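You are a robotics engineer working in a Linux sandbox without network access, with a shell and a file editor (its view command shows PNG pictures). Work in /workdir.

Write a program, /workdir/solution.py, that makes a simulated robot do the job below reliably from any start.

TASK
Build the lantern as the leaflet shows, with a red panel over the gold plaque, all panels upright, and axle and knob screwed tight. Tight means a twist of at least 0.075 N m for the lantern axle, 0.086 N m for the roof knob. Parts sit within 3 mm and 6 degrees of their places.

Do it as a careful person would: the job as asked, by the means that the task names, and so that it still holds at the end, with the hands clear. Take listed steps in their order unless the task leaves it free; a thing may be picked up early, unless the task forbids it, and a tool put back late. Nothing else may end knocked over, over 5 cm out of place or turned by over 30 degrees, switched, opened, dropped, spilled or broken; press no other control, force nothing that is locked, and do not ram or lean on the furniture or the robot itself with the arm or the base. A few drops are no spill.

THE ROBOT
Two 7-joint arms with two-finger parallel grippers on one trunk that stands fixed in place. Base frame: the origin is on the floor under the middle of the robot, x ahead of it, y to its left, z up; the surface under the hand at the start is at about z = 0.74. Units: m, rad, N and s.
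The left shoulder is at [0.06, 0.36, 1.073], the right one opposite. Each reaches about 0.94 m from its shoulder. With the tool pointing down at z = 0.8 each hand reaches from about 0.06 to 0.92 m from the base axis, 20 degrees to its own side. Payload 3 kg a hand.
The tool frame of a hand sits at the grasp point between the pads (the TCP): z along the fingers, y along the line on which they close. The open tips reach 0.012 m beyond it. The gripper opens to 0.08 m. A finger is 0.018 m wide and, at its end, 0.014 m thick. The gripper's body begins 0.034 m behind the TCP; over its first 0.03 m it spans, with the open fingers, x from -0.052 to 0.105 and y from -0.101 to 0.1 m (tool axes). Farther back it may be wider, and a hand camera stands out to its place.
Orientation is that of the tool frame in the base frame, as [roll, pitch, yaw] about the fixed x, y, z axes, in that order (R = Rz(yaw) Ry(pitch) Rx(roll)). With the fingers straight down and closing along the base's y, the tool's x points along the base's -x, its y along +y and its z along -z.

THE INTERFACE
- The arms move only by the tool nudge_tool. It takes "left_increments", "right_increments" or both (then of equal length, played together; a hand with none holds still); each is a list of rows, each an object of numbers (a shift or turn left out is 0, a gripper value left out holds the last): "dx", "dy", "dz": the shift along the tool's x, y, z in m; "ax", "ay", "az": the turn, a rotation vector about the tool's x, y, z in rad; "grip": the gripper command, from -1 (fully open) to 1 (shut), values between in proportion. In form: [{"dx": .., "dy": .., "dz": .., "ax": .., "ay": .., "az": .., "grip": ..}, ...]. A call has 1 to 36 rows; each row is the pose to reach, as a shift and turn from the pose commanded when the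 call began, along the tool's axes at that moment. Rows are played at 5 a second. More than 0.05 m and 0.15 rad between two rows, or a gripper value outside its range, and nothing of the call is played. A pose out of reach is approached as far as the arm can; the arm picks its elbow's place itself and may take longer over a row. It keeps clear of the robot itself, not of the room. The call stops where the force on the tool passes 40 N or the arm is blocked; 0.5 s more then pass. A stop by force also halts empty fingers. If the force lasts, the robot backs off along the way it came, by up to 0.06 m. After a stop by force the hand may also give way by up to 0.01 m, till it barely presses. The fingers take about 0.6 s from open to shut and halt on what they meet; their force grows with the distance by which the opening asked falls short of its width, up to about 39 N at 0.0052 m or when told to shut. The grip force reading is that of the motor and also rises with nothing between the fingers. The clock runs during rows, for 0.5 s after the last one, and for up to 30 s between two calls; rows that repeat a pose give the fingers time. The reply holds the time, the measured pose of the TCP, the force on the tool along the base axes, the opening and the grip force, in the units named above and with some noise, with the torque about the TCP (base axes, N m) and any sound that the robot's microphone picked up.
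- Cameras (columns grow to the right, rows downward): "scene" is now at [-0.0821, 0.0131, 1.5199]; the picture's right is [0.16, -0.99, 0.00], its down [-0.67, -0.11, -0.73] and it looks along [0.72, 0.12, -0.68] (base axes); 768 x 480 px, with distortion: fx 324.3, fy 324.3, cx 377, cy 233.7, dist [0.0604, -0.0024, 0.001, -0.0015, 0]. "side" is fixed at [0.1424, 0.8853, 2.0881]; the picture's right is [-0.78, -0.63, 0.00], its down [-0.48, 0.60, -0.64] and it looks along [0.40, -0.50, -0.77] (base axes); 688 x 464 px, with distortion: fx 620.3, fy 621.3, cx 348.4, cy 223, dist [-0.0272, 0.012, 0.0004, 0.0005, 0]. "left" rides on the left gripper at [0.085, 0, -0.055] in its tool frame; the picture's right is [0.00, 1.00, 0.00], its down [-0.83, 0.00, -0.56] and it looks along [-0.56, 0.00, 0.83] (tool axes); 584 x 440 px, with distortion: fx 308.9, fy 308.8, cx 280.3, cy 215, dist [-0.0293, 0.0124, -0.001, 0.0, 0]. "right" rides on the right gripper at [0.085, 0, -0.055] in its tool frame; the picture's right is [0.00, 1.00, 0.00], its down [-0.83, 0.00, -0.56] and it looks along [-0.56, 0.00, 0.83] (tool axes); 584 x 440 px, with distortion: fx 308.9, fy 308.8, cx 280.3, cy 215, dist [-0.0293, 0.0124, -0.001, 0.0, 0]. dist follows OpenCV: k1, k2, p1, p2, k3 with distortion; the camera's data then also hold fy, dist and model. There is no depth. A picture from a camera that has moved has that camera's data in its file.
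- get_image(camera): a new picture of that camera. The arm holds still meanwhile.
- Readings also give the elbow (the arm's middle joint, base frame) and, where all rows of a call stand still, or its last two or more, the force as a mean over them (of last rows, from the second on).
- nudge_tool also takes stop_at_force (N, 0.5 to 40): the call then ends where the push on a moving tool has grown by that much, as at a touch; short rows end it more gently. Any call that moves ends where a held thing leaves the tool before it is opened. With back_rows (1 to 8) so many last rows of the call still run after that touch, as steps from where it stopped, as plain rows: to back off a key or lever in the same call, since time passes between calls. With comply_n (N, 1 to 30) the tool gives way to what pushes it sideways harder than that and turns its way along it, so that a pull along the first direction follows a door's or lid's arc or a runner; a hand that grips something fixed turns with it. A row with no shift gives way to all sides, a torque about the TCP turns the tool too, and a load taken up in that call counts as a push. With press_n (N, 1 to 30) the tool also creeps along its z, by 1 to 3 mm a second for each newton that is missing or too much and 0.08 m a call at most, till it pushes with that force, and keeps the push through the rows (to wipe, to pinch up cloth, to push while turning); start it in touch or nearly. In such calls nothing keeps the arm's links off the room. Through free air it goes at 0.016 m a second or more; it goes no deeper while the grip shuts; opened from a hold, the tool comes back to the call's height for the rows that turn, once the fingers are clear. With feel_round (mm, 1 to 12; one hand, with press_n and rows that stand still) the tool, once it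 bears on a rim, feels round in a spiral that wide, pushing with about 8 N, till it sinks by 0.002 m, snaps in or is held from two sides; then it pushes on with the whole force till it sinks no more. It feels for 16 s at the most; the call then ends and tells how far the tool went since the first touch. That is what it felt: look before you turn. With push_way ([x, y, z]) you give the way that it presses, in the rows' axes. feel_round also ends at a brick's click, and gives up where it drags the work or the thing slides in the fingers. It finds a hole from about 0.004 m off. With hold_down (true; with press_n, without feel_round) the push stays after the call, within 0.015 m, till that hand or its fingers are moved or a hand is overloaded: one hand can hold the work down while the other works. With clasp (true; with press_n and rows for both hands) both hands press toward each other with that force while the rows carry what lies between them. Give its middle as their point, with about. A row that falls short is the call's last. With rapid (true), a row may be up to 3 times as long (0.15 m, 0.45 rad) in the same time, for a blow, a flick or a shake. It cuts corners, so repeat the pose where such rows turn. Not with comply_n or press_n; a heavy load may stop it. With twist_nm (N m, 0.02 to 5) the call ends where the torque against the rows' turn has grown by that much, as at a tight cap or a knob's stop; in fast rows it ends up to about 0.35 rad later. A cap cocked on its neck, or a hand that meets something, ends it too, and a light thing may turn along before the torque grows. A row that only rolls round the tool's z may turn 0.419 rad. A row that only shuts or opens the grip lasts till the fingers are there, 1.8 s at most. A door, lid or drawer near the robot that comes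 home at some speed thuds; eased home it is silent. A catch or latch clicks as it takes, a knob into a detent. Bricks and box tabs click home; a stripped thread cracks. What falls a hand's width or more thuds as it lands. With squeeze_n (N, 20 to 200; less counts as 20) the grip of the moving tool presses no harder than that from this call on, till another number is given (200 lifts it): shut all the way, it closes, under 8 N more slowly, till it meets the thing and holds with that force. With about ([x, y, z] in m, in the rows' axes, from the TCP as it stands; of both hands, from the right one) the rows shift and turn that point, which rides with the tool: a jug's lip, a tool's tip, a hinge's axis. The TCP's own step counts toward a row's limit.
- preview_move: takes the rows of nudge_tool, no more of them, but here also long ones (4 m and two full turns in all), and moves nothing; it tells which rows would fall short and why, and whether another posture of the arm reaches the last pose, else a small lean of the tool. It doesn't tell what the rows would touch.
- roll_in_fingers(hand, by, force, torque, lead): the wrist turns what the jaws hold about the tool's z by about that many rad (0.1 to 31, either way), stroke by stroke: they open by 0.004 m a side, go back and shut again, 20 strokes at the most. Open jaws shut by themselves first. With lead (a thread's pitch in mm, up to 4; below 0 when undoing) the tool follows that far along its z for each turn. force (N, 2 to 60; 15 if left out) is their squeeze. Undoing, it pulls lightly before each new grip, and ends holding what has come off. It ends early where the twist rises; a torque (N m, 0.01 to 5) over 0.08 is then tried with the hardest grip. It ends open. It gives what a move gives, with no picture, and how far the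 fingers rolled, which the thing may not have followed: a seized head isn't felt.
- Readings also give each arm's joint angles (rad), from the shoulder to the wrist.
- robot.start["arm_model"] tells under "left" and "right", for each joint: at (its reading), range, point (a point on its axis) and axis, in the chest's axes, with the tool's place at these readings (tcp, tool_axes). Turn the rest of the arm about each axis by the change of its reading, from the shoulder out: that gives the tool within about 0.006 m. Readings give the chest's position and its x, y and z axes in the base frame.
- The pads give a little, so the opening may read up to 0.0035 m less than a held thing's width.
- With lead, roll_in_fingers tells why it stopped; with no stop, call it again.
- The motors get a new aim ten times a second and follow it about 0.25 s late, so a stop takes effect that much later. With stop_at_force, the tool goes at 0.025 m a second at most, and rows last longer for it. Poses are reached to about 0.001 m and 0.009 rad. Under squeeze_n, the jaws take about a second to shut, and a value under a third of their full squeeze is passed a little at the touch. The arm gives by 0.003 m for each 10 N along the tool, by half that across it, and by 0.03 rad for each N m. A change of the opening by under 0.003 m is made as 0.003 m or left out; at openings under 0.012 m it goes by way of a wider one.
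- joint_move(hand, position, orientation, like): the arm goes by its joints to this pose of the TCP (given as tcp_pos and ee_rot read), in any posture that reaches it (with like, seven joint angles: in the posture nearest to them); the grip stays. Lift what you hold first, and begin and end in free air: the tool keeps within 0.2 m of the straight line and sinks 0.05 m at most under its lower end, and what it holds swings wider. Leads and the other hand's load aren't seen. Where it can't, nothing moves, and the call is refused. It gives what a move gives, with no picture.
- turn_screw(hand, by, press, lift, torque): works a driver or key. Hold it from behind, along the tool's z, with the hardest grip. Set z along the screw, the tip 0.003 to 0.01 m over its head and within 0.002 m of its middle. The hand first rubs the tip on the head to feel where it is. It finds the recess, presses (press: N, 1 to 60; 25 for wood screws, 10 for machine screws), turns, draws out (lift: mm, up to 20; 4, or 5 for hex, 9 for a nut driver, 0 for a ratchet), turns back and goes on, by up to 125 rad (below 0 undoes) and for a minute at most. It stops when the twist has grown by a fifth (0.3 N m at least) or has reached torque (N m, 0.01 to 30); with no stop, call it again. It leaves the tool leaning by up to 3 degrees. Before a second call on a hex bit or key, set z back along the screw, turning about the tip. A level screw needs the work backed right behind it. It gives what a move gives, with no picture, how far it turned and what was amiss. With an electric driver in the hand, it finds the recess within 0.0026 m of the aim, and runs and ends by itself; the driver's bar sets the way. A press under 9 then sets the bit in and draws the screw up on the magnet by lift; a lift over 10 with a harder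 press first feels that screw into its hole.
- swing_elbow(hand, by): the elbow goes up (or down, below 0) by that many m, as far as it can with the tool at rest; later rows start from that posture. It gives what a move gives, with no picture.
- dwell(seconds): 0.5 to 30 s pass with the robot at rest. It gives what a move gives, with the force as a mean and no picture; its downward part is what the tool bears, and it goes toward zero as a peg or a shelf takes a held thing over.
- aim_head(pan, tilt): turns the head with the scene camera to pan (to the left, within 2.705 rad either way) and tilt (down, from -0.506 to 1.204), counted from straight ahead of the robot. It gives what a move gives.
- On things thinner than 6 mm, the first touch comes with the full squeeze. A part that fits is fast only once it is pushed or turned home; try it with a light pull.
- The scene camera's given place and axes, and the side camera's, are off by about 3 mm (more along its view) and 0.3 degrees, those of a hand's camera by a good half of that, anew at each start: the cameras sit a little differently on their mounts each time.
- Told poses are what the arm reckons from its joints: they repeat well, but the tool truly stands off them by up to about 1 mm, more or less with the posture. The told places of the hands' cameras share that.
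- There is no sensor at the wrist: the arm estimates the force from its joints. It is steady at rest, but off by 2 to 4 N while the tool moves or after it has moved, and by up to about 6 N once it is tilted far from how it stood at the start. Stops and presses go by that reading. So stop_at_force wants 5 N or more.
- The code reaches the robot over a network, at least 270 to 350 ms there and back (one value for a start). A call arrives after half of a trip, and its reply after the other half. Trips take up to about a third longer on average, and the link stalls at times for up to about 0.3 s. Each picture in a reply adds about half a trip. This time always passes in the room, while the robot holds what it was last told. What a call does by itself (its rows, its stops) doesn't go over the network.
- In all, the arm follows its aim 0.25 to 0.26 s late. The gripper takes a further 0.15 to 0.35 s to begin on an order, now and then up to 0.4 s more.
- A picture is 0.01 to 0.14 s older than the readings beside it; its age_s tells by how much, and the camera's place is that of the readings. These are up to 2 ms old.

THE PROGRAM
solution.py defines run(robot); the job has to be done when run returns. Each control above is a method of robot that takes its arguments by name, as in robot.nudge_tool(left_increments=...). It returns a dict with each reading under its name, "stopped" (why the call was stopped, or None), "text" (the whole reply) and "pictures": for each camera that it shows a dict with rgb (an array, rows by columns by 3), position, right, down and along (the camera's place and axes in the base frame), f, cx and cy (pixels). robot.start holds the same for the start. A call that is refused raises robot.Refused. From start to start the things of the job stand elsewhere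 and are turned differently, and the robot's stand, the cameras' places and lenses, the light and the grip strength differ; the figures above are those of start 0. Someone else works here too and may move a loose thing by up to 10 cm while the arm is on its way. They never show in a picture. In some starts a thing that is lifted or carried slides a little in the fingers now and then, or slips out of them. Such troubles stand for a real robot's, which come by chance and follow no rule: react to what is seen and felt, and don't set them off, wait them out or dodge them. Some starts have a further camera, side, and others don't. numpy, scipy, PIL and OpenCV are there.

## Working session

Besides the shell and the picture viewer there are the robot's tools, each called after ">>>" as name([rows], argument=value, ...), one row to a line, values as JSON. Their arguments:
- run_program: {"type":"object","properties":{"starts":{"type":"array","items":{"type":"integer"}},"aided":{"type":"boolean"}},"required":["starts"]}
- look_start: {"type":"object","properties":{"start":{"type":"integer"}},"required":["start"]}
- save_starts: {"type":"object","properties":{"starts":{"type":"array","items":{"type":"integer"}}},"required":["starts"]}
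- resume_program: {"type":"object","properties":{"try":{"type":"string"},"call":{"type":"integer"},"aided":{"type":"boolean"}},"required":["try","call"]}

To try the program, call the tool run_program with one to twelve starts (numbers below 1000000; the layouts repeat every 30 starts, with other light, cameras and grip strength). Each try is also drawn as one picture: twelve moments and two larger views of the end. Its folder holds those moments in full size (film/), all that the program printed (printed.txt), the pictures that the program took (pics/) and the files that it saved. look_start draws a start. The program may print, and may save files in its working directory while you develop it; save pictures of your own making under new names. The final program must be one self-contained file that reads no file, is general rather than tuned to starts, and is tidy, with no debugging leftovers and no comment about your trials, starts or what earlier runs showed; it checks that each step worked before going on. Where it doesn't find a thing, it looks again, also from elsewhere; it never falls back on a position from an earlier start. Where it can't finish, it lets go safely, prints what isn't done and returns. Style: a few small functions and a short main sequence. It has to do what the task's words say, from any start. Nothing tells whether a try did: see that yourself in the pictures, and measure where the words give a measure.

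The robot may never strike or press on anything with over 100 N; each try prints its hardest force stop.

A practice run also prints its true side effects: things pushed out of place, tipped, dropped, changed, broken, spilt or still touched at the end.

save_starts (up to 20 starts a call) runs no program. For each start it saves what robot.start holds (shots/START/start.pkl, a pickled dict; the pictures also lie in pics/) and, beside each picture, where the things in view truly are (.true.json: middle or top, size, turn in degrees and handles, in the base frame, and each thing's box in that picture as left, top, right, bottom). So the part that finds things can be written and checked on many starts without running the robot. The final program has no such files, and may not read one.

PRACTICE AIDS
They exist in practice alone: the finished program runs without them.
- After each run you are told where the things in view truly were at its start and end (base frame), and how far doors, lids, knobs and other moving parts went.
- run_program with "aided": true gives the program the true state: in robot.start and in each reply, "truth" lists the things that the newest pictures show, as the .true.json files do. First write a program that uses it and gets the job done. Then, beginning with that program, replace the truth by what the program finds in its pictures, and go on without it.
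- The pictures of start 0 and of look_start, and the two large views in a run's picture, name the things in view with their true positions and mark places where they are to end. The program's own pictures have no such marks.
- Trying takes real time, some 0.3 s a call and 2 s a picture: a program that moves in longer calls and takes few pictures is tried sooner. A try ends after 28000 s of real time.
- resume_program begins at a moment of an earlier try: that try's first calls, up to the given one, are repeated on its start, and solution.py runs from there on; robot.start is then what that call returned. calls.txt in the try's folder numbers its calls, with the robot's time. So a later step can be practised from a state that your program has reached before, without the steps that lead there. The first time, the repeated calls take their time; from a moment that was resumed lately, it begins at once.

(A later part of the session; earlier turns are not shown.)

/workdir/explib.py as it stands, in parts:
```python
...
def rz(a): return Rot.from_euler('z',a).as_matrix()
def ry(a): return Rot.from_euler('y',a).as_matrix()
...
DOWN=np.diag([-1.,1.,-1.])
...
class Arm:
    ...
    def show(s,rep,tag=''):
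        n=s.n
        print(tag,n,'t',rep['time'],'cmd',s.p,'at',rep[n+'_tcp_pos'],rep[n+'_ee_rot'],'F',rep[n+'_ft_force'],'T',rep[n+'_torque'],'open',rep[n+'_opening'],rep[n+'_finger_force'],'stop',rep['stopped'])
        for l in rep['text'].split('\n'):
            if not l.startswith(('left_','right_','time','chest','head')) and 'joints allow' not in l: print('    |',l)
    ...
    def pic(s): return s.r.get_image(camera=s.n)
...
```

View /workdir/tmp/a.png

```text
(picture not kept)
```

```bash
cd /workdir; ls . runs; ls -la --time-style=full-iso runs/006_start4 runs/006_start4/pics | head -24; cat runs/006_start4/pics/018_right.json; python3 - <<'EOF'
import cv2,numpy as np
r='runs/006_start4/pics/'
def crop(f,x0,y0,x1,y1,s,g=1.0):
    im=cv2.imread(r+f)[::-1,::-1][y0:y1,x0:x1]
    im=(255*(im/255.)**g).astype(np.uint8)
    return cv2.resize(im,None,fx=s,fy=s,interpolation=cv2.INTER_CUBIC)
a=np.hstack([crop('018_right.png',190,90,390,290,4),crop('020_right.png',205,90,405,290,4)])
b=np.hstack([crop('029_right.png',265,160,345,240,5,0.5),crop('032_right.png',265,160,345,240,5,0.5),crop('034_right.png',265,160,345,240,5,0.5),crop('037_right.png',268,0,348,80,5,0.5)])
cv2.imwrite('tmp/a.png',np.vstack([a,b]))
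EOF
```

```text
.:
e.py
explib.py
pics
runs
shots
solution.py
start0
tmp
vw.py

runs:
003_start0
004_start0
005_start4
006_start4
runs/006_start4:
total 1308
drwxr-xr-x 4 agent agent    4096 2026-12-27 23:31:59.394130521 +0000 .
drwxr-xr-x 6 agent agent    4096 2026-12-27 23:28:30.614122890 +0000 ..
-rw-r--r-- 1 agent agent     583 1970-01-01 00:00:00.000000000 +0000 calls.txt
drwxr-xr-x 2 agent agent    4096 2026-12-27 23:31:59.386130520 +0000 film
-rw-r--r-- 1 agent agent 1308096 1970-01-01 00:00:00.000000000 +0000 film.png
drwxr-xr-x 2 agent agent    4096 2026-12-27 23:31:13.013204944 +0000 pics
-rw-r--r-- 1 agent agent    2627 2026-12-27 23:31:09.820094074 +0000 printed.txt
-rw-r--r-- 1 agent agent    3552 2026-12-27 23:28:30.622290433 +0000 solution.py

runs/006_start4/pics:
total 5392
drwxr-xr-x 2 agent agent   4096 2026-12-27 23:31:13.013204944 +0000 .
drwxr-xr-x 4 agent agent   4096 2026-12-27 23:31:59.394130521 +0000 ..
-rw-r--r-- 1 agent agent    271 1970-01-01 00:00:00.000000000 +0000 000_left.json
-rw-r--r-- 1 agent agent 383110 1970-01-01 00:00:00.000000000 +0000 000_left.png
-rw-r--r-- 1 agent agent    273 1970-01-01 00:00:00.000000000 +0000 000_right.json
-rw-r--r-- 1 agent agent 300550 1970-01-01 00:00:00.000000000 +0000 000_right.png
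-rw-r--r-- 1 agent agent    276 1970-01-01 00:00:00.000000000 +0000 000_scene.json
-rw-r--r-- 1 agent agent 417491 1970-01-01 00:00:00.000000000 +0000 000_scene.png
-rw-r--r-- 1 agent agent    275 1970-01-01 00:00:00.000000000 +0000 000_side.json
-rw-r--r-- 1 agent agent 466053 1970-01-01 00:00:00.000000000 +0000 000_side.png
-rw-r--r-- 1 agent agent    274 1970-01-01 00:00:00.000000000 +0000 006_left.json
{"position": [0.5489, -0.2504, 1.1306], "right": [-1.0, 0.0036, -0.0011], "down": [-0.0011, 0.0031, 1.0], "along": [0.0036, 1.0, -0.0031], "f": 308.9, "cx": 280.3, "cy": 215.0, "fy": 308.8, "dist": [-0.0293, 0.0124, -0.001, 0.0, 0], "model": "radial", "age_s": 0.02}
```

View /workdir/tmp/a.png

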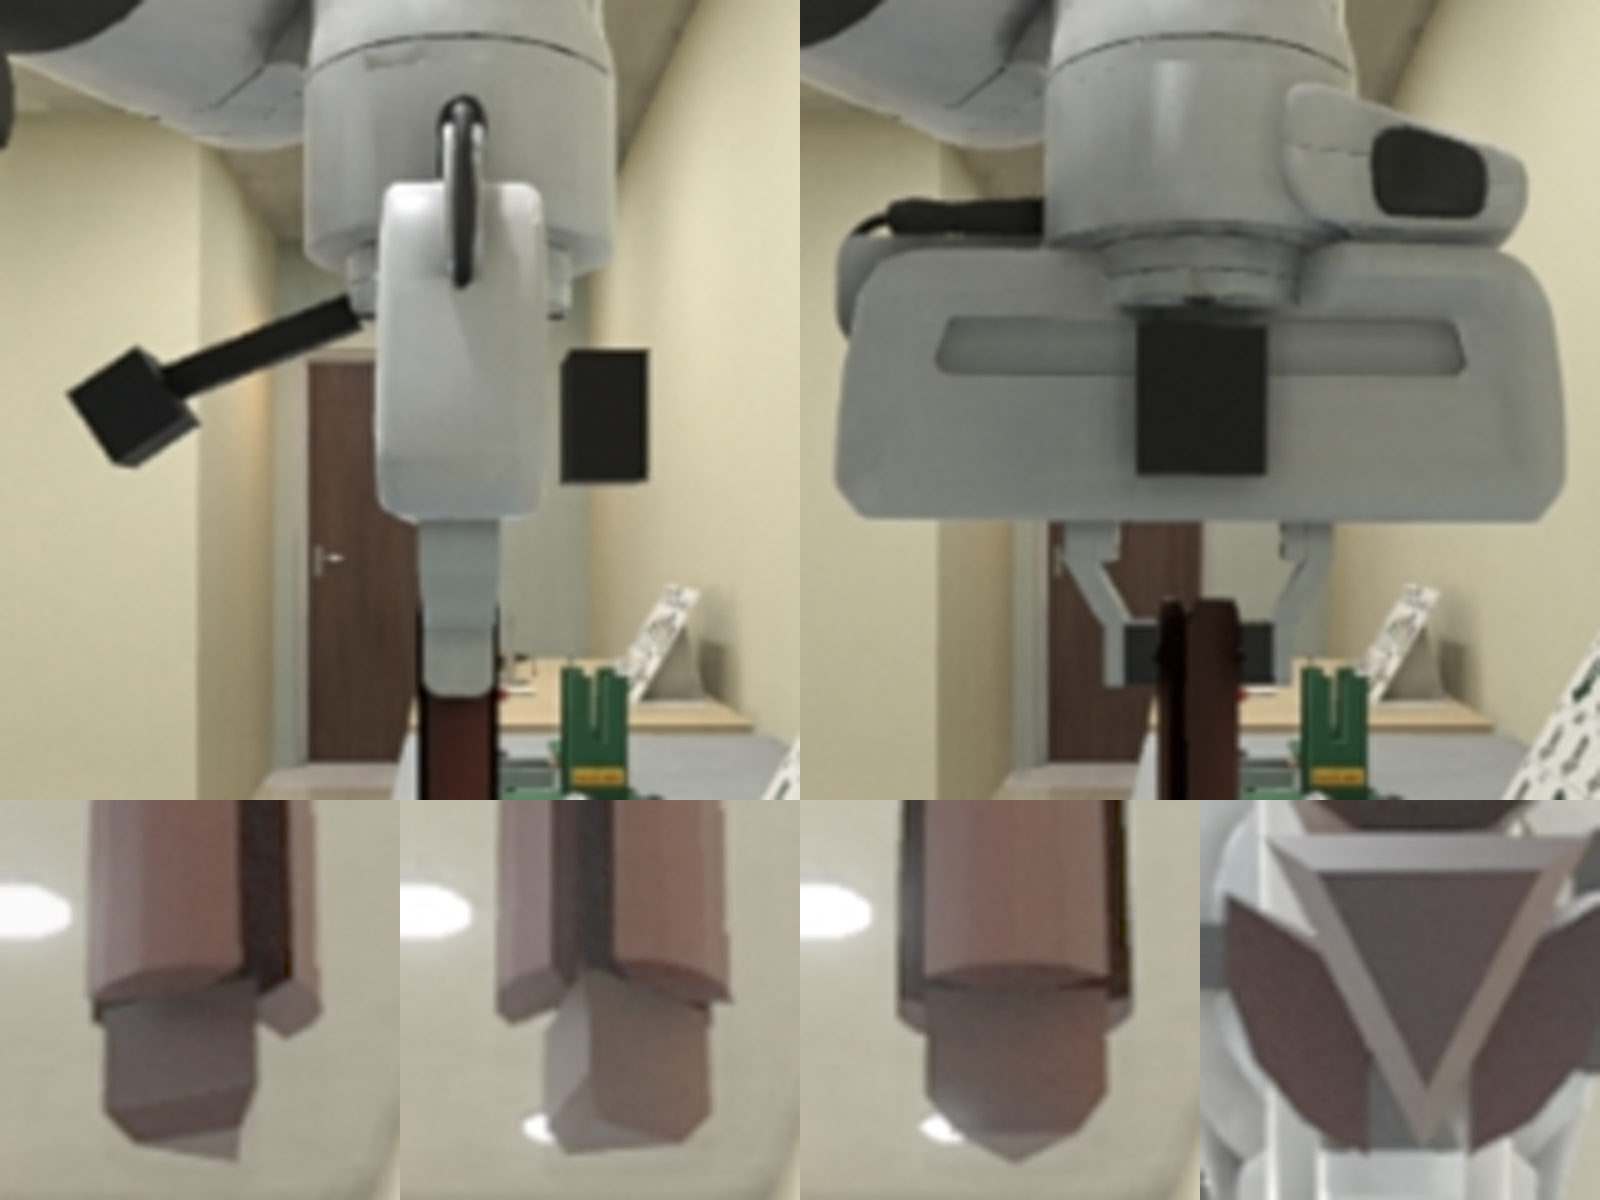

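```bash
cd /workdir && for r in runs/*; do echo $r; stat -c '%y %n' $r/solution.py $r/printed.txt $r/film; done; uptime
```

```text
runs/003_start0
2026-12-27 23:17:59.393400087 +0000 runs/003_start0/solution.py
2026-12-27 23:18:25.047180788 +0000 runs/003_start0/printed.txt
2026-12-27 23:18:36.882101189 +0000 runs/003_start0/film
runs/004_start0
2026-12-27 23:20:02.851752218 +0000 runs/004_start0/solution.py
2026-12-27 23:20:27.619083882 +0000 runs/004_start0/printed.txt
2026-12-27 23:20:39.014105653 +0000 runs/004_start0/film
runs/005_start4
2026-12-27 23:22:18.529661211 +0000 runs/005_start4/solution.py
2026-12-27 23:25:25.387337244 +0000 runs/005_start4/printed.txt
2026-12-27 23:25:42.122116732 +0000 runs/005_start4/film
runs/006_start4
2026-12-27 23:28:30.622290433 +0000 runs/006_start4/solution.py
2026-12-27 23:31:09.820094074 +0000 runs/006_start4/printed.txt
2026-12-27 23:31:59.386130520 +0000 runs/006_start4/film
 23:59:14 up  1:14,  0 users,  load average: 0.00, 0.00, 0.00
```

```bash
cd /workdir && cat > geo.py <<'EOF'
import json,cv2,numpy as np,glob
np.set_printoptions(precision=4,suppress=True)
def load(run,name):
    d=glob.glob(f'/workdir/runs/{run}*')[0]
    p=json.load(open(f'{d}/pics/{name}.json'))
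    p={k:(np.array(v) if isinstance(v,list) else v) for k,v in p.items()}
    p['rgb']=cv2.imread(f'{d}/pics/{name}.png')[:,:,::-1].copy()
    return p
def ray(p,u,v):
    K=np.array([[p['f'],0,p['cx']],[0,p['fy'],p['cy']],[0,0,1]])
    x,y=cv2.undistortPoints(np.array([[[u,v]]],float),K,p['dist'])[0,0]
    r=p['along']+p['right']*x+p['down']*y; return p['position'],r/np.linalg.norm(r)
def onz(p,u,v,z):
    o,r=ray(p,u,v); return o+r*(z-o[2])/r[2]
def tri(rs):
    A=sum(np.eye(3)-np.outer(r,r) for o,r in rs); b=sum((np.eye(3)-np.outer(r,r))@o for o,r in rs); return np.linalg.solve(A,b)
def proj(p,X):
    X=np.asarray(X,float); c=(X-p['position'])@np.array([p['right'],p['down'],p['along']]).T
    x,y=c[...,0]/c[...,2],c[...,1]/c[...,2]; k1,k2,p1,p2,k3=p['dist']; r=x*x+y*y; s=1+r*(k1+r*(k2+r*k3))
    return np.stack([p['f']*(x*s+2*p1*x*y+p2*(r+2*x*x))+p['cx'],p['fy']*(y*s+p1*(r+2*y*y)+2*p2*x*y)+p['cy']],-1)
def rect(p,c,eu,ev,half,res,g=1.0,grid=0.005):
    """picture of the plane through c; eu to the right, ev up"""
    hu,hv=(half,half) if np.isscalar(half) else half
    u=np.arange(-hu,hu,res); v=np.arange(hv,-hv,-res)
    X=np.array(c)+u[None,:,None]*np.array(eu)+v[:,None,None]*np.array(ev)
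    q=proj(p,X).astype(np.float32)
    im=cv2.remap(p['rgb'][:,:,::-1],q[...,0],q[...,1],cv2.INTER_CUBIC)
    im=(255*(im/255.)**g).astype(np.uint8)
    if grid:
        for a in np.arange(-int(hu/grid),int(hu/grid)+1):
            for b in np.arange(-int(hv/grid),int(hv/grid)+1):
                cv2.circle(im,(int(round((a*grid+hu)/res)),int(round((hv-b*grid)/res))),1 if (a or b) else 3,(0,255,0),-1)
    return im
EOF
python3 - <<'EOF'
from geo import *
X,Y,Z=np.eye(3)
ims=[rect(load('005','005_left'),[0.562,0.255,0.887],-Y,X,0.02,0.0001,0.5),
rect(load('006','006_left'),[0.562,0.405,0.887],-Y,X,0.02,0.0001,0.5),
rect(load('005','030_left'),[0.545,0.022,0.764],-Y,X,0.02,0.0001,0.5),
rect(load('005','027_left'),[0.632,0.022,0.77],[-0.479,-0.878,0],Z,0.02,0.0001,0.7)]
ims2=[rect(load('005','047_right'),[0.775,-0.132,0.758],-Y,X,0.03,0.00015,1),
rect(load('005','051_right'),[0.731,-0.318,0.809],-Y,X,0.03,0.00015,1),
rect(load('005','034_left'),[0.809,0.328,0.795],-Y,X,0.03,0.00015,1),
rect(load('005','009_left'),[0.5,0.189,0.752],-Y,X,0.03,0.00015,1)]
cv2.imwrite('tmp/a.png',np.vstack([np.hstack([i[:400,:400] for i in ims]),np.hstack([i[:400,:400] for i in ims2])]))
EOF
```

```text
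(no output)
```

View /workdir/tmp/a.png

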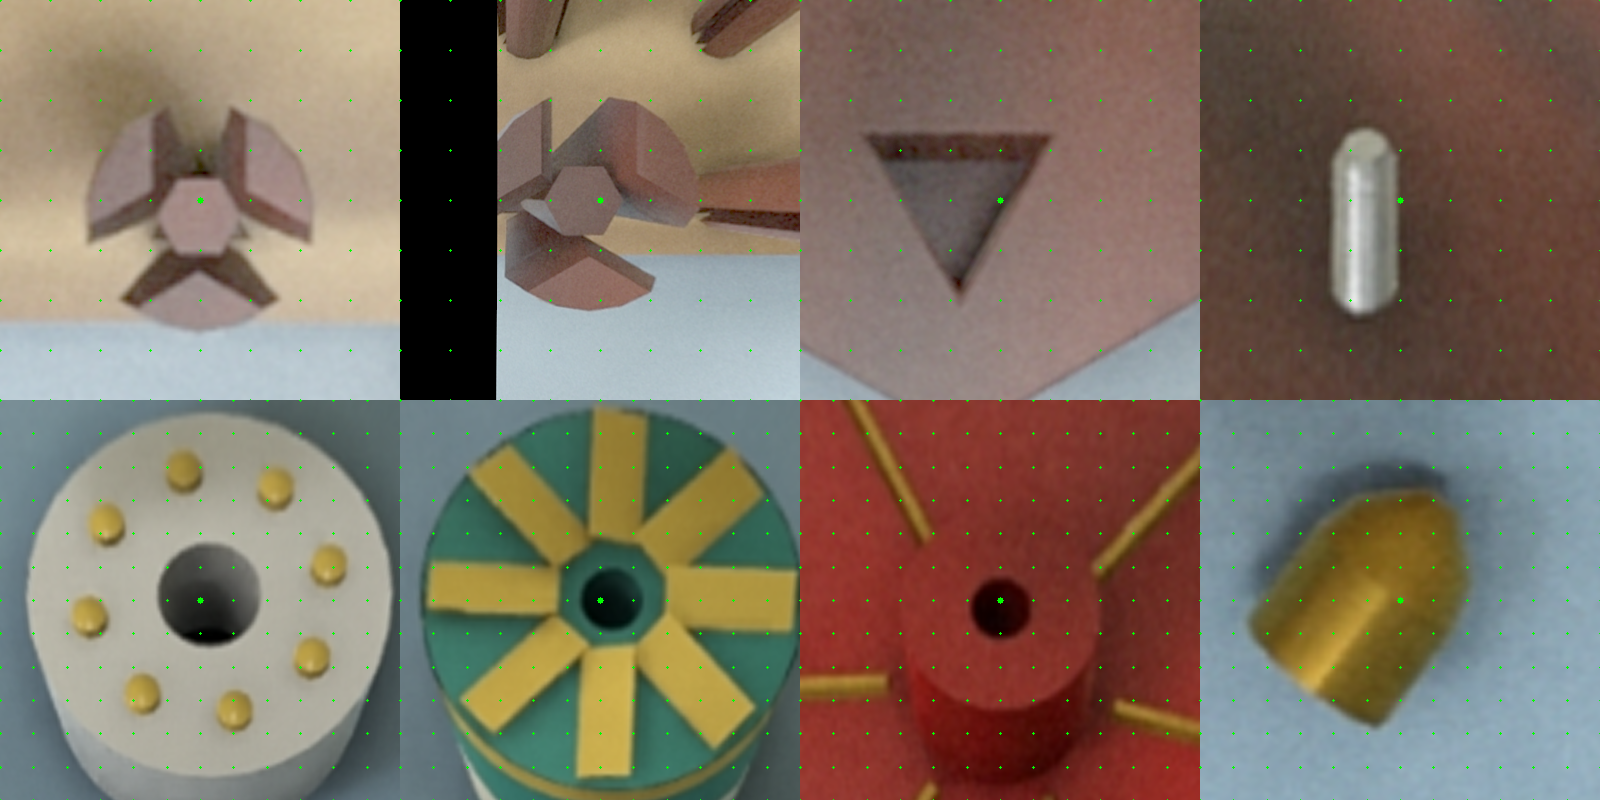

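```bash
cd /workdir
cat > e.py <<'EOF'
def both(robot,L,R,pl,Rl,pr,Rr,**kw):
    rows={}
    ds=[(a,np.r_[a.R.T@(np.array(p)-a.p),Rot.from_matrix(a.R.T@Q).as_rotvec()]) for a,p,Q in ((L,pl,Rl),(R,pr,Rr))]
    n=int(max(max(np.linalg.norm(d[:3])/0.048,np.linalg.norm(d[3:])/0.145) for a,d in ds))+1
    for a,d in ds: rows[a.n+'_increments']=[dict(zip(('dx','dy','dz','ax','ay','az'),map(float,d*(i+1)/n))) for i in range(n)]
    rep=robot.nudge_tool(**rows,**kw); L.p,L.R,R.p,R.R=np.array(pl),Rl,np.array(pr),Rr
    L.show(rep); R.show(rep)
def run(robot):
    L=Arm(robot,'left'); R=Arm(robot,'right')
    Q=ry(0.35)@DOWN
    both(robot,L,R,[0.66,0.28,1.12],Q,[0.66,-0.2,1.12],Q)
    L.pic(); R.pic(); robot.get_image(camera='scene')
EOF
cat explib.py e.py > solution.py
```

```text
(no output)
```

>>> run_program(starts=[30,31,32,33,34,35])

```text
start 30: the program ran to its end; ended at 4 s after 4 calls; force stops 0; side effects: none; picture: runs/007_start30/film.png
truly, at the start (base frame, m): lantern base middle [0.862, 0.076, 0.759], turned -101.0 degrees; ring lamp middle [0.609, 0.21, 0.75], turned -122.0 degrees; carp drum middle [0.669, 0.007, 0.775], turned 178.0 degrees; grooved post middle [0.662, 0.505, 0.817], turned 0.0 degrees; grooved post middle [0.662, 0.43, 0.817], turned 0.0 degrees; grooved post middle [0.662, 0.355, 0.817], turned 0.0 degrees; grooved post middle [0.728, 0.505, 0.817], turned 0.0 degrees; grooved post middle [0.728, 0.43, 0.817], turned 0.0 degrees; grooved post middle [0.728, 0.355, 0.817], turned 0.0 degrees; red silk panel middle [0.67, -0.136, 0.809], turned -101.0 degrees; yellow silk panel middle [0.65, -0.244, 0.809], turned -101.0 degrees; red silk panel middle [0.721, -0.146, 0.809], turned -101.0 degrees;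 yellow silk panel middle [0.701, -0.254, 0.809], turned -101.0 degrees; red silk panel middle [0.772, -0.155, 0.809], turned -101.0 degrees; yellow silk panel middle [0.747, -0.263, 0.809], turned -101.0 degrees; lantern roof middle [0.949, 0.404, 0.767], turned 79.0 degrees
truly, at the end (base frame, m): lantern base middle [0.862, 0.076, 0.759], turned -101.0 degrees; ring lamp middle [0.609, 0.21, 0.75], turned -122.0 degrees; carp drum middle [0.669, 0.007, 0.775], turned 178.0 degrees; grooved post middle [0.662, 0.505, 0.817], turned 0.0 degrees; grooved post middle [0.662, 0.43, 0.817], turned 0.0 degrees; grooved post middle [0.662, 0.355, 0.817], turned 0.0 degrees; grooved post middle [0.728, 0.505, 0.817], turned 0.0 degrees; grooved post middle [0.728, 0.43, 0.817], turned 0.0 degrees; grooved post middle [0.728, 0.355, 0.817], turned 0.0 degrees; red silk panel middle [0.67, -0.136, 0.809], turned -101.0 degrees; yellow silk panel middle [0.65, -0.244, 0.809], turned -101.0 degrees; red silk panel middle [0.721, -0.146, 0.809], turned -101.0 degrees; yellow silk panel middle [0.701, -0.254, 0.809], turned -101.0 degrees; red silk panel middle [0.772, -0.155, 0.809], turned -101.0 degrees; yellow silk panel middle [0.747, -0.263, 0.809], turned -101.0 degrees; lantern roof middle [0.949, 0.404, 0.767], turned 79.0 degrees
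 left t 2.3 cmd [0.66 0.28 1.12] at [0.6588, 0.281, 1.1203] [3.14, -0.349, -3.14] F [1.5, 0.7, 0.4] T [-0.15, -0.03, -0.02] open 0.08 0.1 stop None
 right t 2.3 cmd [ 0.66 -0.2   1.12] at [0.6593, -0.2002, 1.12] [-3.14, -0.347, -3.142] F [-1.3, 0.5, -0.2] T [-0.15, 0.01, 0.11] open 0.08 0.1 stop None

start 31: the program ran to its end; ended at 4 s after 4 calls; force stops 0; side effects: none; picture: runs/007_start31/film.png
truly, at the start (base frame, m): lantern base middle [0.689, -0.036, 0.759], turned -175.0 degrees; ring lamp middle [0.511, -0.324, 0.75], turned -168.0 degrees; carp drum middle [0.513, -0.026, 0.775], turned 61.0 degrees; grooved post middle [0.545, 0.336, 0.817], turned 6.0 degrees; grooved post middle [0.553, 0.261, 0.817], turned 6.0 degrees; grooved post middle [0.56, 0.187, 0.817], turned 6.0 degrees; grooved post middle [0.611, 0.343, 0.817], turned 6.0 degrees; grooved post middle [0.618, 0.268, 0.817], turned 6.0 degrees; grooved post middle [0.626, 0.194, 0.817], turned 6.0 degrees; red silk panel middle [0.631, -0.336, 0.809], turned -80.0 degrees; yellow silk panel middle [0.651, -0.444, 0.809], turned -80.0 degrees; red silk panel middle [0.682, -0.327, 0.809], turned -80.0 degrees; yellow silk panel middle [0.702, -0.435, 0.809], turned -80.0 degrees; red silk panel middle [0.733, -0.317, 0.809], turned -80.0 degrees; yellow silk panel middle [0.748, -0.426, 0.809], turned -80.0 degrees; lantern roof middle [0.903, 0.244, 0.767], turned 155.0 degrees
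truly, at the end (base frame, m): lantern base middle [0.689, -0.036, 0.759], turned -175.0 degrees; ring lamp middle [0.511, -0.324, 0.75], turned -168.0 degrees; carp drum middle [0.513, -0.026, 0.775], turned 61.0 degrees; grooved post middle [0.545, 0.336, 0.817], turned 6.0 degrees; grooved post middle [0.553, 0.261, 0.817], turned 6.0 degrees; grooved post middle [0.56, 0.187, 0.817], turned 6.0 degrees; grooved post middle [0.611, 0.343, 0.817], turned 6.0 degrees; grooved post middle [0.618, 0.268, 0.817], turned 6.0 degrees; grooved post middle [0.626, 0.194, 0.817], turned 6.0 degrees; red silk panel middle [0.631, -0.336, 0.809], turned -80.0 degrees; yellow silk panel middle [0.651, -0.444, 0.809], turned -80.0 degrees; red silk panel middle [0.682, -0.327, 0.809], turned -80.0 degrees; yellow silk panel middle [0.702, -0.435, 0.809], turned -80.0 degrees; red silk panel middle [0.733, -0.317, 0.809], turned -80.0 degrees; yellow silk panel middle [0.748, -0.426, 0.809], turned -80.0 degrees; lantern roof middle [0.903, 0.244, 0.767], turned 155.0 degrees
 left t 1.8 cmd [0.66 0.28 1.12] at [0.6601, 0.2808, 1.1194] [3.14, -0.351, -3.14] F [-1.3, 0.2, 0.3] T [-0.21, -0.22, 0.11] open 0.0801 0.1 stop None
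 right t 1.8 cmd [ 0.66 -0.2   1.12] at [0.6603, -0.2003, 1.12] [3.138, -0.351, -3.14] F [0.9, -0.2, 0.4] T [0.26, 0.11, 0.18] open 0.0801 0.1 stop None

start 32: the program ran to its end; ended at 3 s after 4 calls; force stops 0; side effects: none; picture: runs/007_start32/film.png
truly, at the start (base frame, m): lantern base middle [0.738, -0.052, 0.759], turned -96.0 degrees; ring lamp middle [0.513, -0.254, 0.75], turned 161.0 degrees; carp drum middle [0.577, -0.139, 0.775], turned 175.0 degrees; grooved post middle [0.533, 0.356, 0.817], turned -4.0 degrees; grooved post middle [0.527, 0.282, 0.817], turned -4.0 degrees; grooved post middle [0.521, 0.207, 0.817], turned -4.0 degrees; grooved post middle [0.598, 0.351, 0.817], turned -4.0 degrees; grooved post middle [0.593, 0.276, 0.817], turned -4.0 degrees; grooved post middle [0.587, 0.202, 0.817], turned -4.0 degrees; red silk panel middle [0.587, -0.318, 0.809], turned -86.0 degrees; yellow silk panel middle [0.594, -0.428, 0.809], turned -86.0 degrees; red silk panel middle [0.639, -0.314, 0.809], turned -86.0 degrees; yellow silk panel middle [0.646, -0.424, 0.809], turned -86.0 degrees; red silk panel middle [0.691, -0.311, 0.809], turned -86.0 degrees; yellow silk panel middle [0.693, -0.421, 0.809], turned -86.0 degrees; lantern roof middle [0.871, 0.229, 0.767], turned -100.0 degrees
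truly, at the end (base frame, m): lantern base middle [0.738, -0.052, 0.759], turned -96.0 degrees; ring lamp middle [0.513, -0.254, 0.75], turned 161.0 degrees; carp drum middle [0.577, -0.139, 0.775], turned 175.0 degrees; grooved post middle [0.533, 0.356, 0.817], turned -4.0 degrees; grooved post middle [0.527, 0.282, 0.817], turned -4.0 degrees; grooved post middle [0.521, 0.207, 0.817], turned -4.0 degrees; grooved post middle [0.598, 0.351, 0.817], turned -4.0 degrees; grooved post middle [0.593, 0.276, 0.817], turned -4.0 degrees; grooved post middle [0.587, 0.202, 0.817], turned -4.0 degrees; red silk panel middle [0.587, -0.318, 0.809], turned -86.0 degrees; yellow silk panel middle [0.594, -0.428, 0.809], turned -86.0 degrees; red silk panel middle [0.639, -0.314, 0.809], turned -86.0 degrees; yellow silk panel middle [0.646, -0.424, 0.809], turned -86.0 degrees; red silk panel middle [0.691, -0.311, 0.809], turned -86.0 degrees; yellow silk panel middle [0.693, -0.421, 0.809], turned -86.0 degrees; lantern roof middle [0.871, 0.229, 0.767], turned -100.0 degrees
 left t 1.4 cmd [0.66 0.28 1.12] at [0.6593, 0.2802, 1.1202] [-3.14, -0.349, 3.14] F [0.4, -0.2, 0.4] T [0.08, 0.0, -0.2] open 0.0799 0.0 stop None
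 right t 1.4 cmd [ 0.66 -0.2   1.12] at [0.66, -0.2004, 1.1209] [-3.14, -0.344, 3.138] F [-0.4, -0.7, -0.6] T [0.03, 0.1, 0.0] open 0.0799 0.0 stop None

start 33: the program ran to its end; ended at 3 s after 4 calls; force stops 0; side effects: none; picture: runs/007_start33/film.png
truly, at the start (base frame, m): lantern base middle [0.763, 0.045, 0.759], turned -82.0 degrees; ring lamp middle [0.52, 0.074, 0.75], turned 161.0 degrees; carp drum middle [0.545, -0.133, 0.775], turned 34.0 degrees; grooved post middle [0.515, 0.476, 0.817], turned 4.0 degrees; grooved post middle [0.52, 0.401, 0.817], turned 4.0 degrees; grooved post middle [0.524, 0.326, 0.817], turned 4.0 degrees; grooved post middle [0.581, 0.48, 0.817], turned 4.0 degrees; grooved post middle [0.586, 0.405, 0.817], turned 4.0 degrees; grooved post middle [0.59, 0.33, 0.817], turned 4.0 degrees; red silk panel middle [0.678, -0.164, 0.809], turned -88.0 degrees; yellow silk panel middle [0.681, -0.274, 0.809], turned -88.0 degrees; red silk panel middle [0.73, -0.162, 0.809], turned -88.0 degrees; yellow silk panel middle [0.733, -0.272, 0.809], turned -88.0 degrees; red silk panel middle [0.782, -0.161, 0.809], turned -88.0 degrees; yellow silk panel middle [0.78, -0.271, 0.809], turned -88.0 degrees; lantern roof middle [0.795, 0.408, 0.767], turned 118.0 degrees
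truly, at the end (base frame, m): lantern base middle [0.763, 0.045, 0.759], turned -82.0 degrees; ring lamp middle [0.52, 0.074, 0.75], turned 161.0 degrees; carp drum middle [0.545, -0.133, 0.775], turned 34.0 degrees; grooved post middle [0.515, 0.476, 0.817], turned 4.0 degrees; grooved post middle [0.52, 0.401, 0.817], turned 4.0 degrees; grooved post middle [0.524, 0.326, 0.817], turned 4.0 degrees; grooved post middle [0.581, 0.48, 0.817], turned 4.0 degrees; grooved post middle [0.586, 0.405, 0.817], turned 4.0 degrees; grooved post middle [0.59, 0.33, 0.817], turned 4.0 degrees; red silk panel middle [0.678, -0.164, 0.809], turned -88.0 degrees; yellow silk panel middle [0.681, -0.274, 0.809], turned -88.0 degrees; red silk panel middle [0.73, -0.162, 0.809], turned -88.0 degrees; yellow silk panel middle [0.733, -0.272, 0.809], turned -88.0 degrees; red silk panel middle [0.782, -0.161, 0.809], turned -88.0 degrees; yellow silk panel middle [0.78, -0.271, 0.809], turned -88.0 degrees; lantern roof middle [0.795, 0.408, 0.767], turned 118.0 degrees
 left t 1.8 cmd [0.66 0.28 1.12] at [0.6604, 0.279, 1.1186] [3.14, -0.351, -3.14] F [0.0, -0.2, -0.3] T [0.02, -0.03, -0.01] open 0.08 0.1 stop None
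 right t 1.8 cmd [ 0.66 -0.2   1.12] at [0.6597, -0.2006, 1.1197] [3.14, -0.352, -3.14] F [-1.9, 0.3, -0.7] T [0.08, 0.06, 0.1] open 0.08 0.2 stop None

start 34: the program ran to its end; ended at 4 s after 4 calls; force stops 0; side effects: none; picture: runs/007_start34/film.png
truly, at the start (base frame, m): lantern base middle [0.632, 0.022, 0.759], turned 0.0 degrees; ring lamp middle [0.775, -0.132, 0.75], turned -168.0 degrees; carp drum middle [0.731, -0.318, 0.775], turned 178.0 degrees; grooved post middle [0.562, 0.405, 0.817], turned 0.0 degrees; grooved post middle [0.562, 0.33, 0.817], turned 0.0 degrees; grooved post middle [0.562, 0.255, 0.817], turned 0.0 degrees; grooved post middle [0.628, 0.405, 0.817], turned 0.0 degrees; grooved post middle [0.628, 0.33, 0.817], turned 0.0 degrees; grooved post middle [0.628, 0.255, 0.817], turned 0.0 degrees; red silk panel middle [0.499, -0.233, 0.809], turned -87.0 degrees; yellow silk panel middle [0.504, -0.343, 0.809], turned -87.0 degrees; red silk panel middle [0.55, -0.23, 0.809], turned -87.0 degrees; yellow silk panel middle [0.556, -0.34, 0.809], turned -87.0 degrees; red silk panel middle [0.602, -0.228, 0.809], turned -87.0 degrees; yellow silk panel middle [0.603, -0.338, 0.809], turned -87.0 degrees; lantern roof middle [0.809, 0.328, 0.767], turned 24.0 degrees
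truly, at the end (base frame, m): lantern base middle [0.632, 0.022, 0.759], turned 0.0 degrees; ring lamp middle [0.775, -0.132, 0.75], turned -168.0 degrees; carp drum middle [0.731, -0.318, 0.775], turned 178.0 degrees; grooved post middle [0.562, 0.405, 0.817], turned 0.0 degrees; grooved post middle [0.562, 0.33, 0.817], turned 0.0 degrees; grooved post middle [0.562, 0.255, 0.817], turned 0.0 degrees; grooved post middle [0.628, 0.405, 0.817], turned 0.0 degrees; grooved post middle [0.628, 0.33, 0.817], turned 0.0 degrees; grooved post middle [0.628, 0.255, 0.817], turned 0.0 degrees; red silk panel middle [0.499, -0.233, 0.809], turned -87.0 degrees; yellow silk panel middle [0.504, -0.343, 0.809], turned -87.0 degrees; red silk panel middle [0.55, -0.23, 0.809], turned -87.0 degrees; yellow silk panel middle [0.556, -0.34, 0.809], turned -87.0 degrees; red silk panel middle [0.602, -0.228, 0.809], turned -87.0 degrees; yellow silk panel middle [0.603, -0.338, 0.809], turned -87.0 degrees; lantern roof middle [0.809, 0.328, 0.767], turned 24.0 degrees
 left t 2.3 cmd [0.66 0.28 1.12] at [0.66, 0.2804, 1.1198] [3.142, -0.347, -3.138] F [0.0, -0.2, -1.0] T [0.16, -0.08, -0.06] open 0.08 0.0 stop None
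 right t 2.3 cmd [ 0.66 -0.2   1.12] at [0.6597, -0.1995, 1.12] [-3.142, -0.349, -3.14] F [-2.1, -2.2, -0.4] T [0.18, -0.09, -0.04] open 0.08 0.0 stop None

start 35: the program ran to its end; ended at 4 s after 4 calls; force stops 0; side effects: none; picture: runs/007_start35/film.png
truly, at the start (base frame, m): lantern base middle [0.75, 0.134, 0.759], turned -85.0 degrees; ring lamp middle [0.772, -0.116, 0.75], turned 67.0 degrees; carp drum middle [0.585, 0.071, 0.775], turned 154.0 degrees; grooved post middle [0.583, 0.55, 0.817], turned -4.0 degrees; grooved post middle [0.578, 0.475, 0.817], turned -4.0 degrees; grooved post middle [0.573, 0.4, 0.817], turned -4.0 degrees; grooved post middle [0.649, 0.545, 0.817], turned -4.0 degrees; grooved post middle [0.644, 0.47, 0.817], turned -4.0 degrees; grooved post middle [0.639, 0.395, 0.817], turned -4.0 degrees; red silk panel middle [0.567, -0.055, 0.809], turned -85.0 degrees; yellow silk panel middle [0.577, -0.165, 0.809], turned -85.0 degrees; red silk panel middle [0.619, -0.051, 0.809], turned -85.0 degrees; yellow silk panel middle [0.629, -0.16, 0.809], turned -85.0 degrees; red silk panel middle [0.671, -0.046, 0.809], turned -85.0 degrees; yellow silk panel middle [0.675, -0.156, 0.809], turned -85.0 degrees; lantern roof middle [0.855, 0.448, 0.767], turned -132.0 degrees
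truly, at the end (base frame, m): lantern base middle [0.75, 0.134, 0.759], turned -85.0 degrees; ring lamp middle [0.772, -0.116, 0.75], turned 67.0 degrees; carp drum middle [0.585, 0.071, 0.775], turned 154.0 degrees; grooved post middle [0.583, 0.55, 0.817], turned -4.0 degrees; grooved post middle [0.578, 0.475, 0.817], turned -4.0 degrees; grooved post middle [0.573, 0.4, 0.817], turned -4.0 degrees; grooved post middle [0.649, 0.545, 0.817], turned -4.0 degrees; grooved post middle [0.644, 0.47, 0.817], turned -4.0 degrees; grooved post middle [0.639, 0.395, 0.817], turned -4.0 degrees; red silk panel middle [0.567, -0.055, 0.809], turned -85.0 degrees; yellow silk panel middle [0.577, -0.165, 0.809], turned -85.0 degrees; red silk panel middle [0.619, -0.051, 0.809], turned -85.0 degrees; yellow silk panel middle [0.629, -0.16, 0.809], turned -85.0 degrees; red silk panel middle [0.671, -0.046, 0.809], turned -85.0 degrees; yellow silk panel middle [0.675, -0.156, 0.809], turned -85.0 degrees; lantern roof middle [0.855, 0.448, 0.767], turned -132.0 degrees
 left t 2.7 cmd [0.66 0.28 1.12] at [0.6594, 0.281, 1.1215] [-3.14, -0.347, 3.141] F [-0.6, 0.1, 0.4] T [-0.12, 0.14, -0.11] open 0.0801 0.0 stop None
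 right t 2.7 cmd [ 0.66 -0.2   1.12] at [0.6596, -0.1983, 1.1201] [3.142, -0.349, 3.142] F [1.7, 1.2, 0.2] T [-0.17, 0.16, 0.0] open 0.0801 0.1 stop None
```

```bash
cd /workdir; for r in runs/*start3?; do stat -c '%y %n' $r/solution.py $r/printed.txt $r/film | cut -c12-19,36-; done; python3 - <<'EOF'
import cv2,glob,numpy as np
rows=[]
for r in sorted(glob.glob('runs/*start3?'))[:6]:
    fs=[f for f in sorted(glob.glob(r+'/pics/*.png')) if '/000_' not in f]
    rows.append(np.hstack([cv2.imread(f)[::-1,::-1] for f in fs[:2]]))
cv2.imwrite('tmp/a.png',cv2.resize(np.vstack([np.hstack(rows[i:i+2]) for i in (0,2,4)]),None,fx=0.75,fy=0.75,interpolation=cv2.INTER_AREA))
EOF
```

```text
00:04:28 runs/007_start30/solution.py
00:04:32 runs/007_start30/printed.txt
00:04:48 runs/007_start30/film
00:04:27 runs/007_start31/solution.py
00:04:31 runs/007_start31/printed.txt
00:04:47 runs/007_start31/film
00:03:56 runs/007_start32/solution.py
00:04:01 runs/007_start32/printed.txt
00:04:17 runs/007_start32/film
00:03:57 runs/007_start33/solution.py
00:04:01 runs/007_start33/printed.txt
00:04:17 runs/007_start33/film
00:03:58 runs/007_start34/solution.py
00:04:03 runs/007_start34/printed.txt
00:04:19 runs/007_start34/film
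00:03:57 runs/007_start35/solution.py
00:04:03 runs/007_start35/printed.txt
00:04:20 runs/007_start35/film
```

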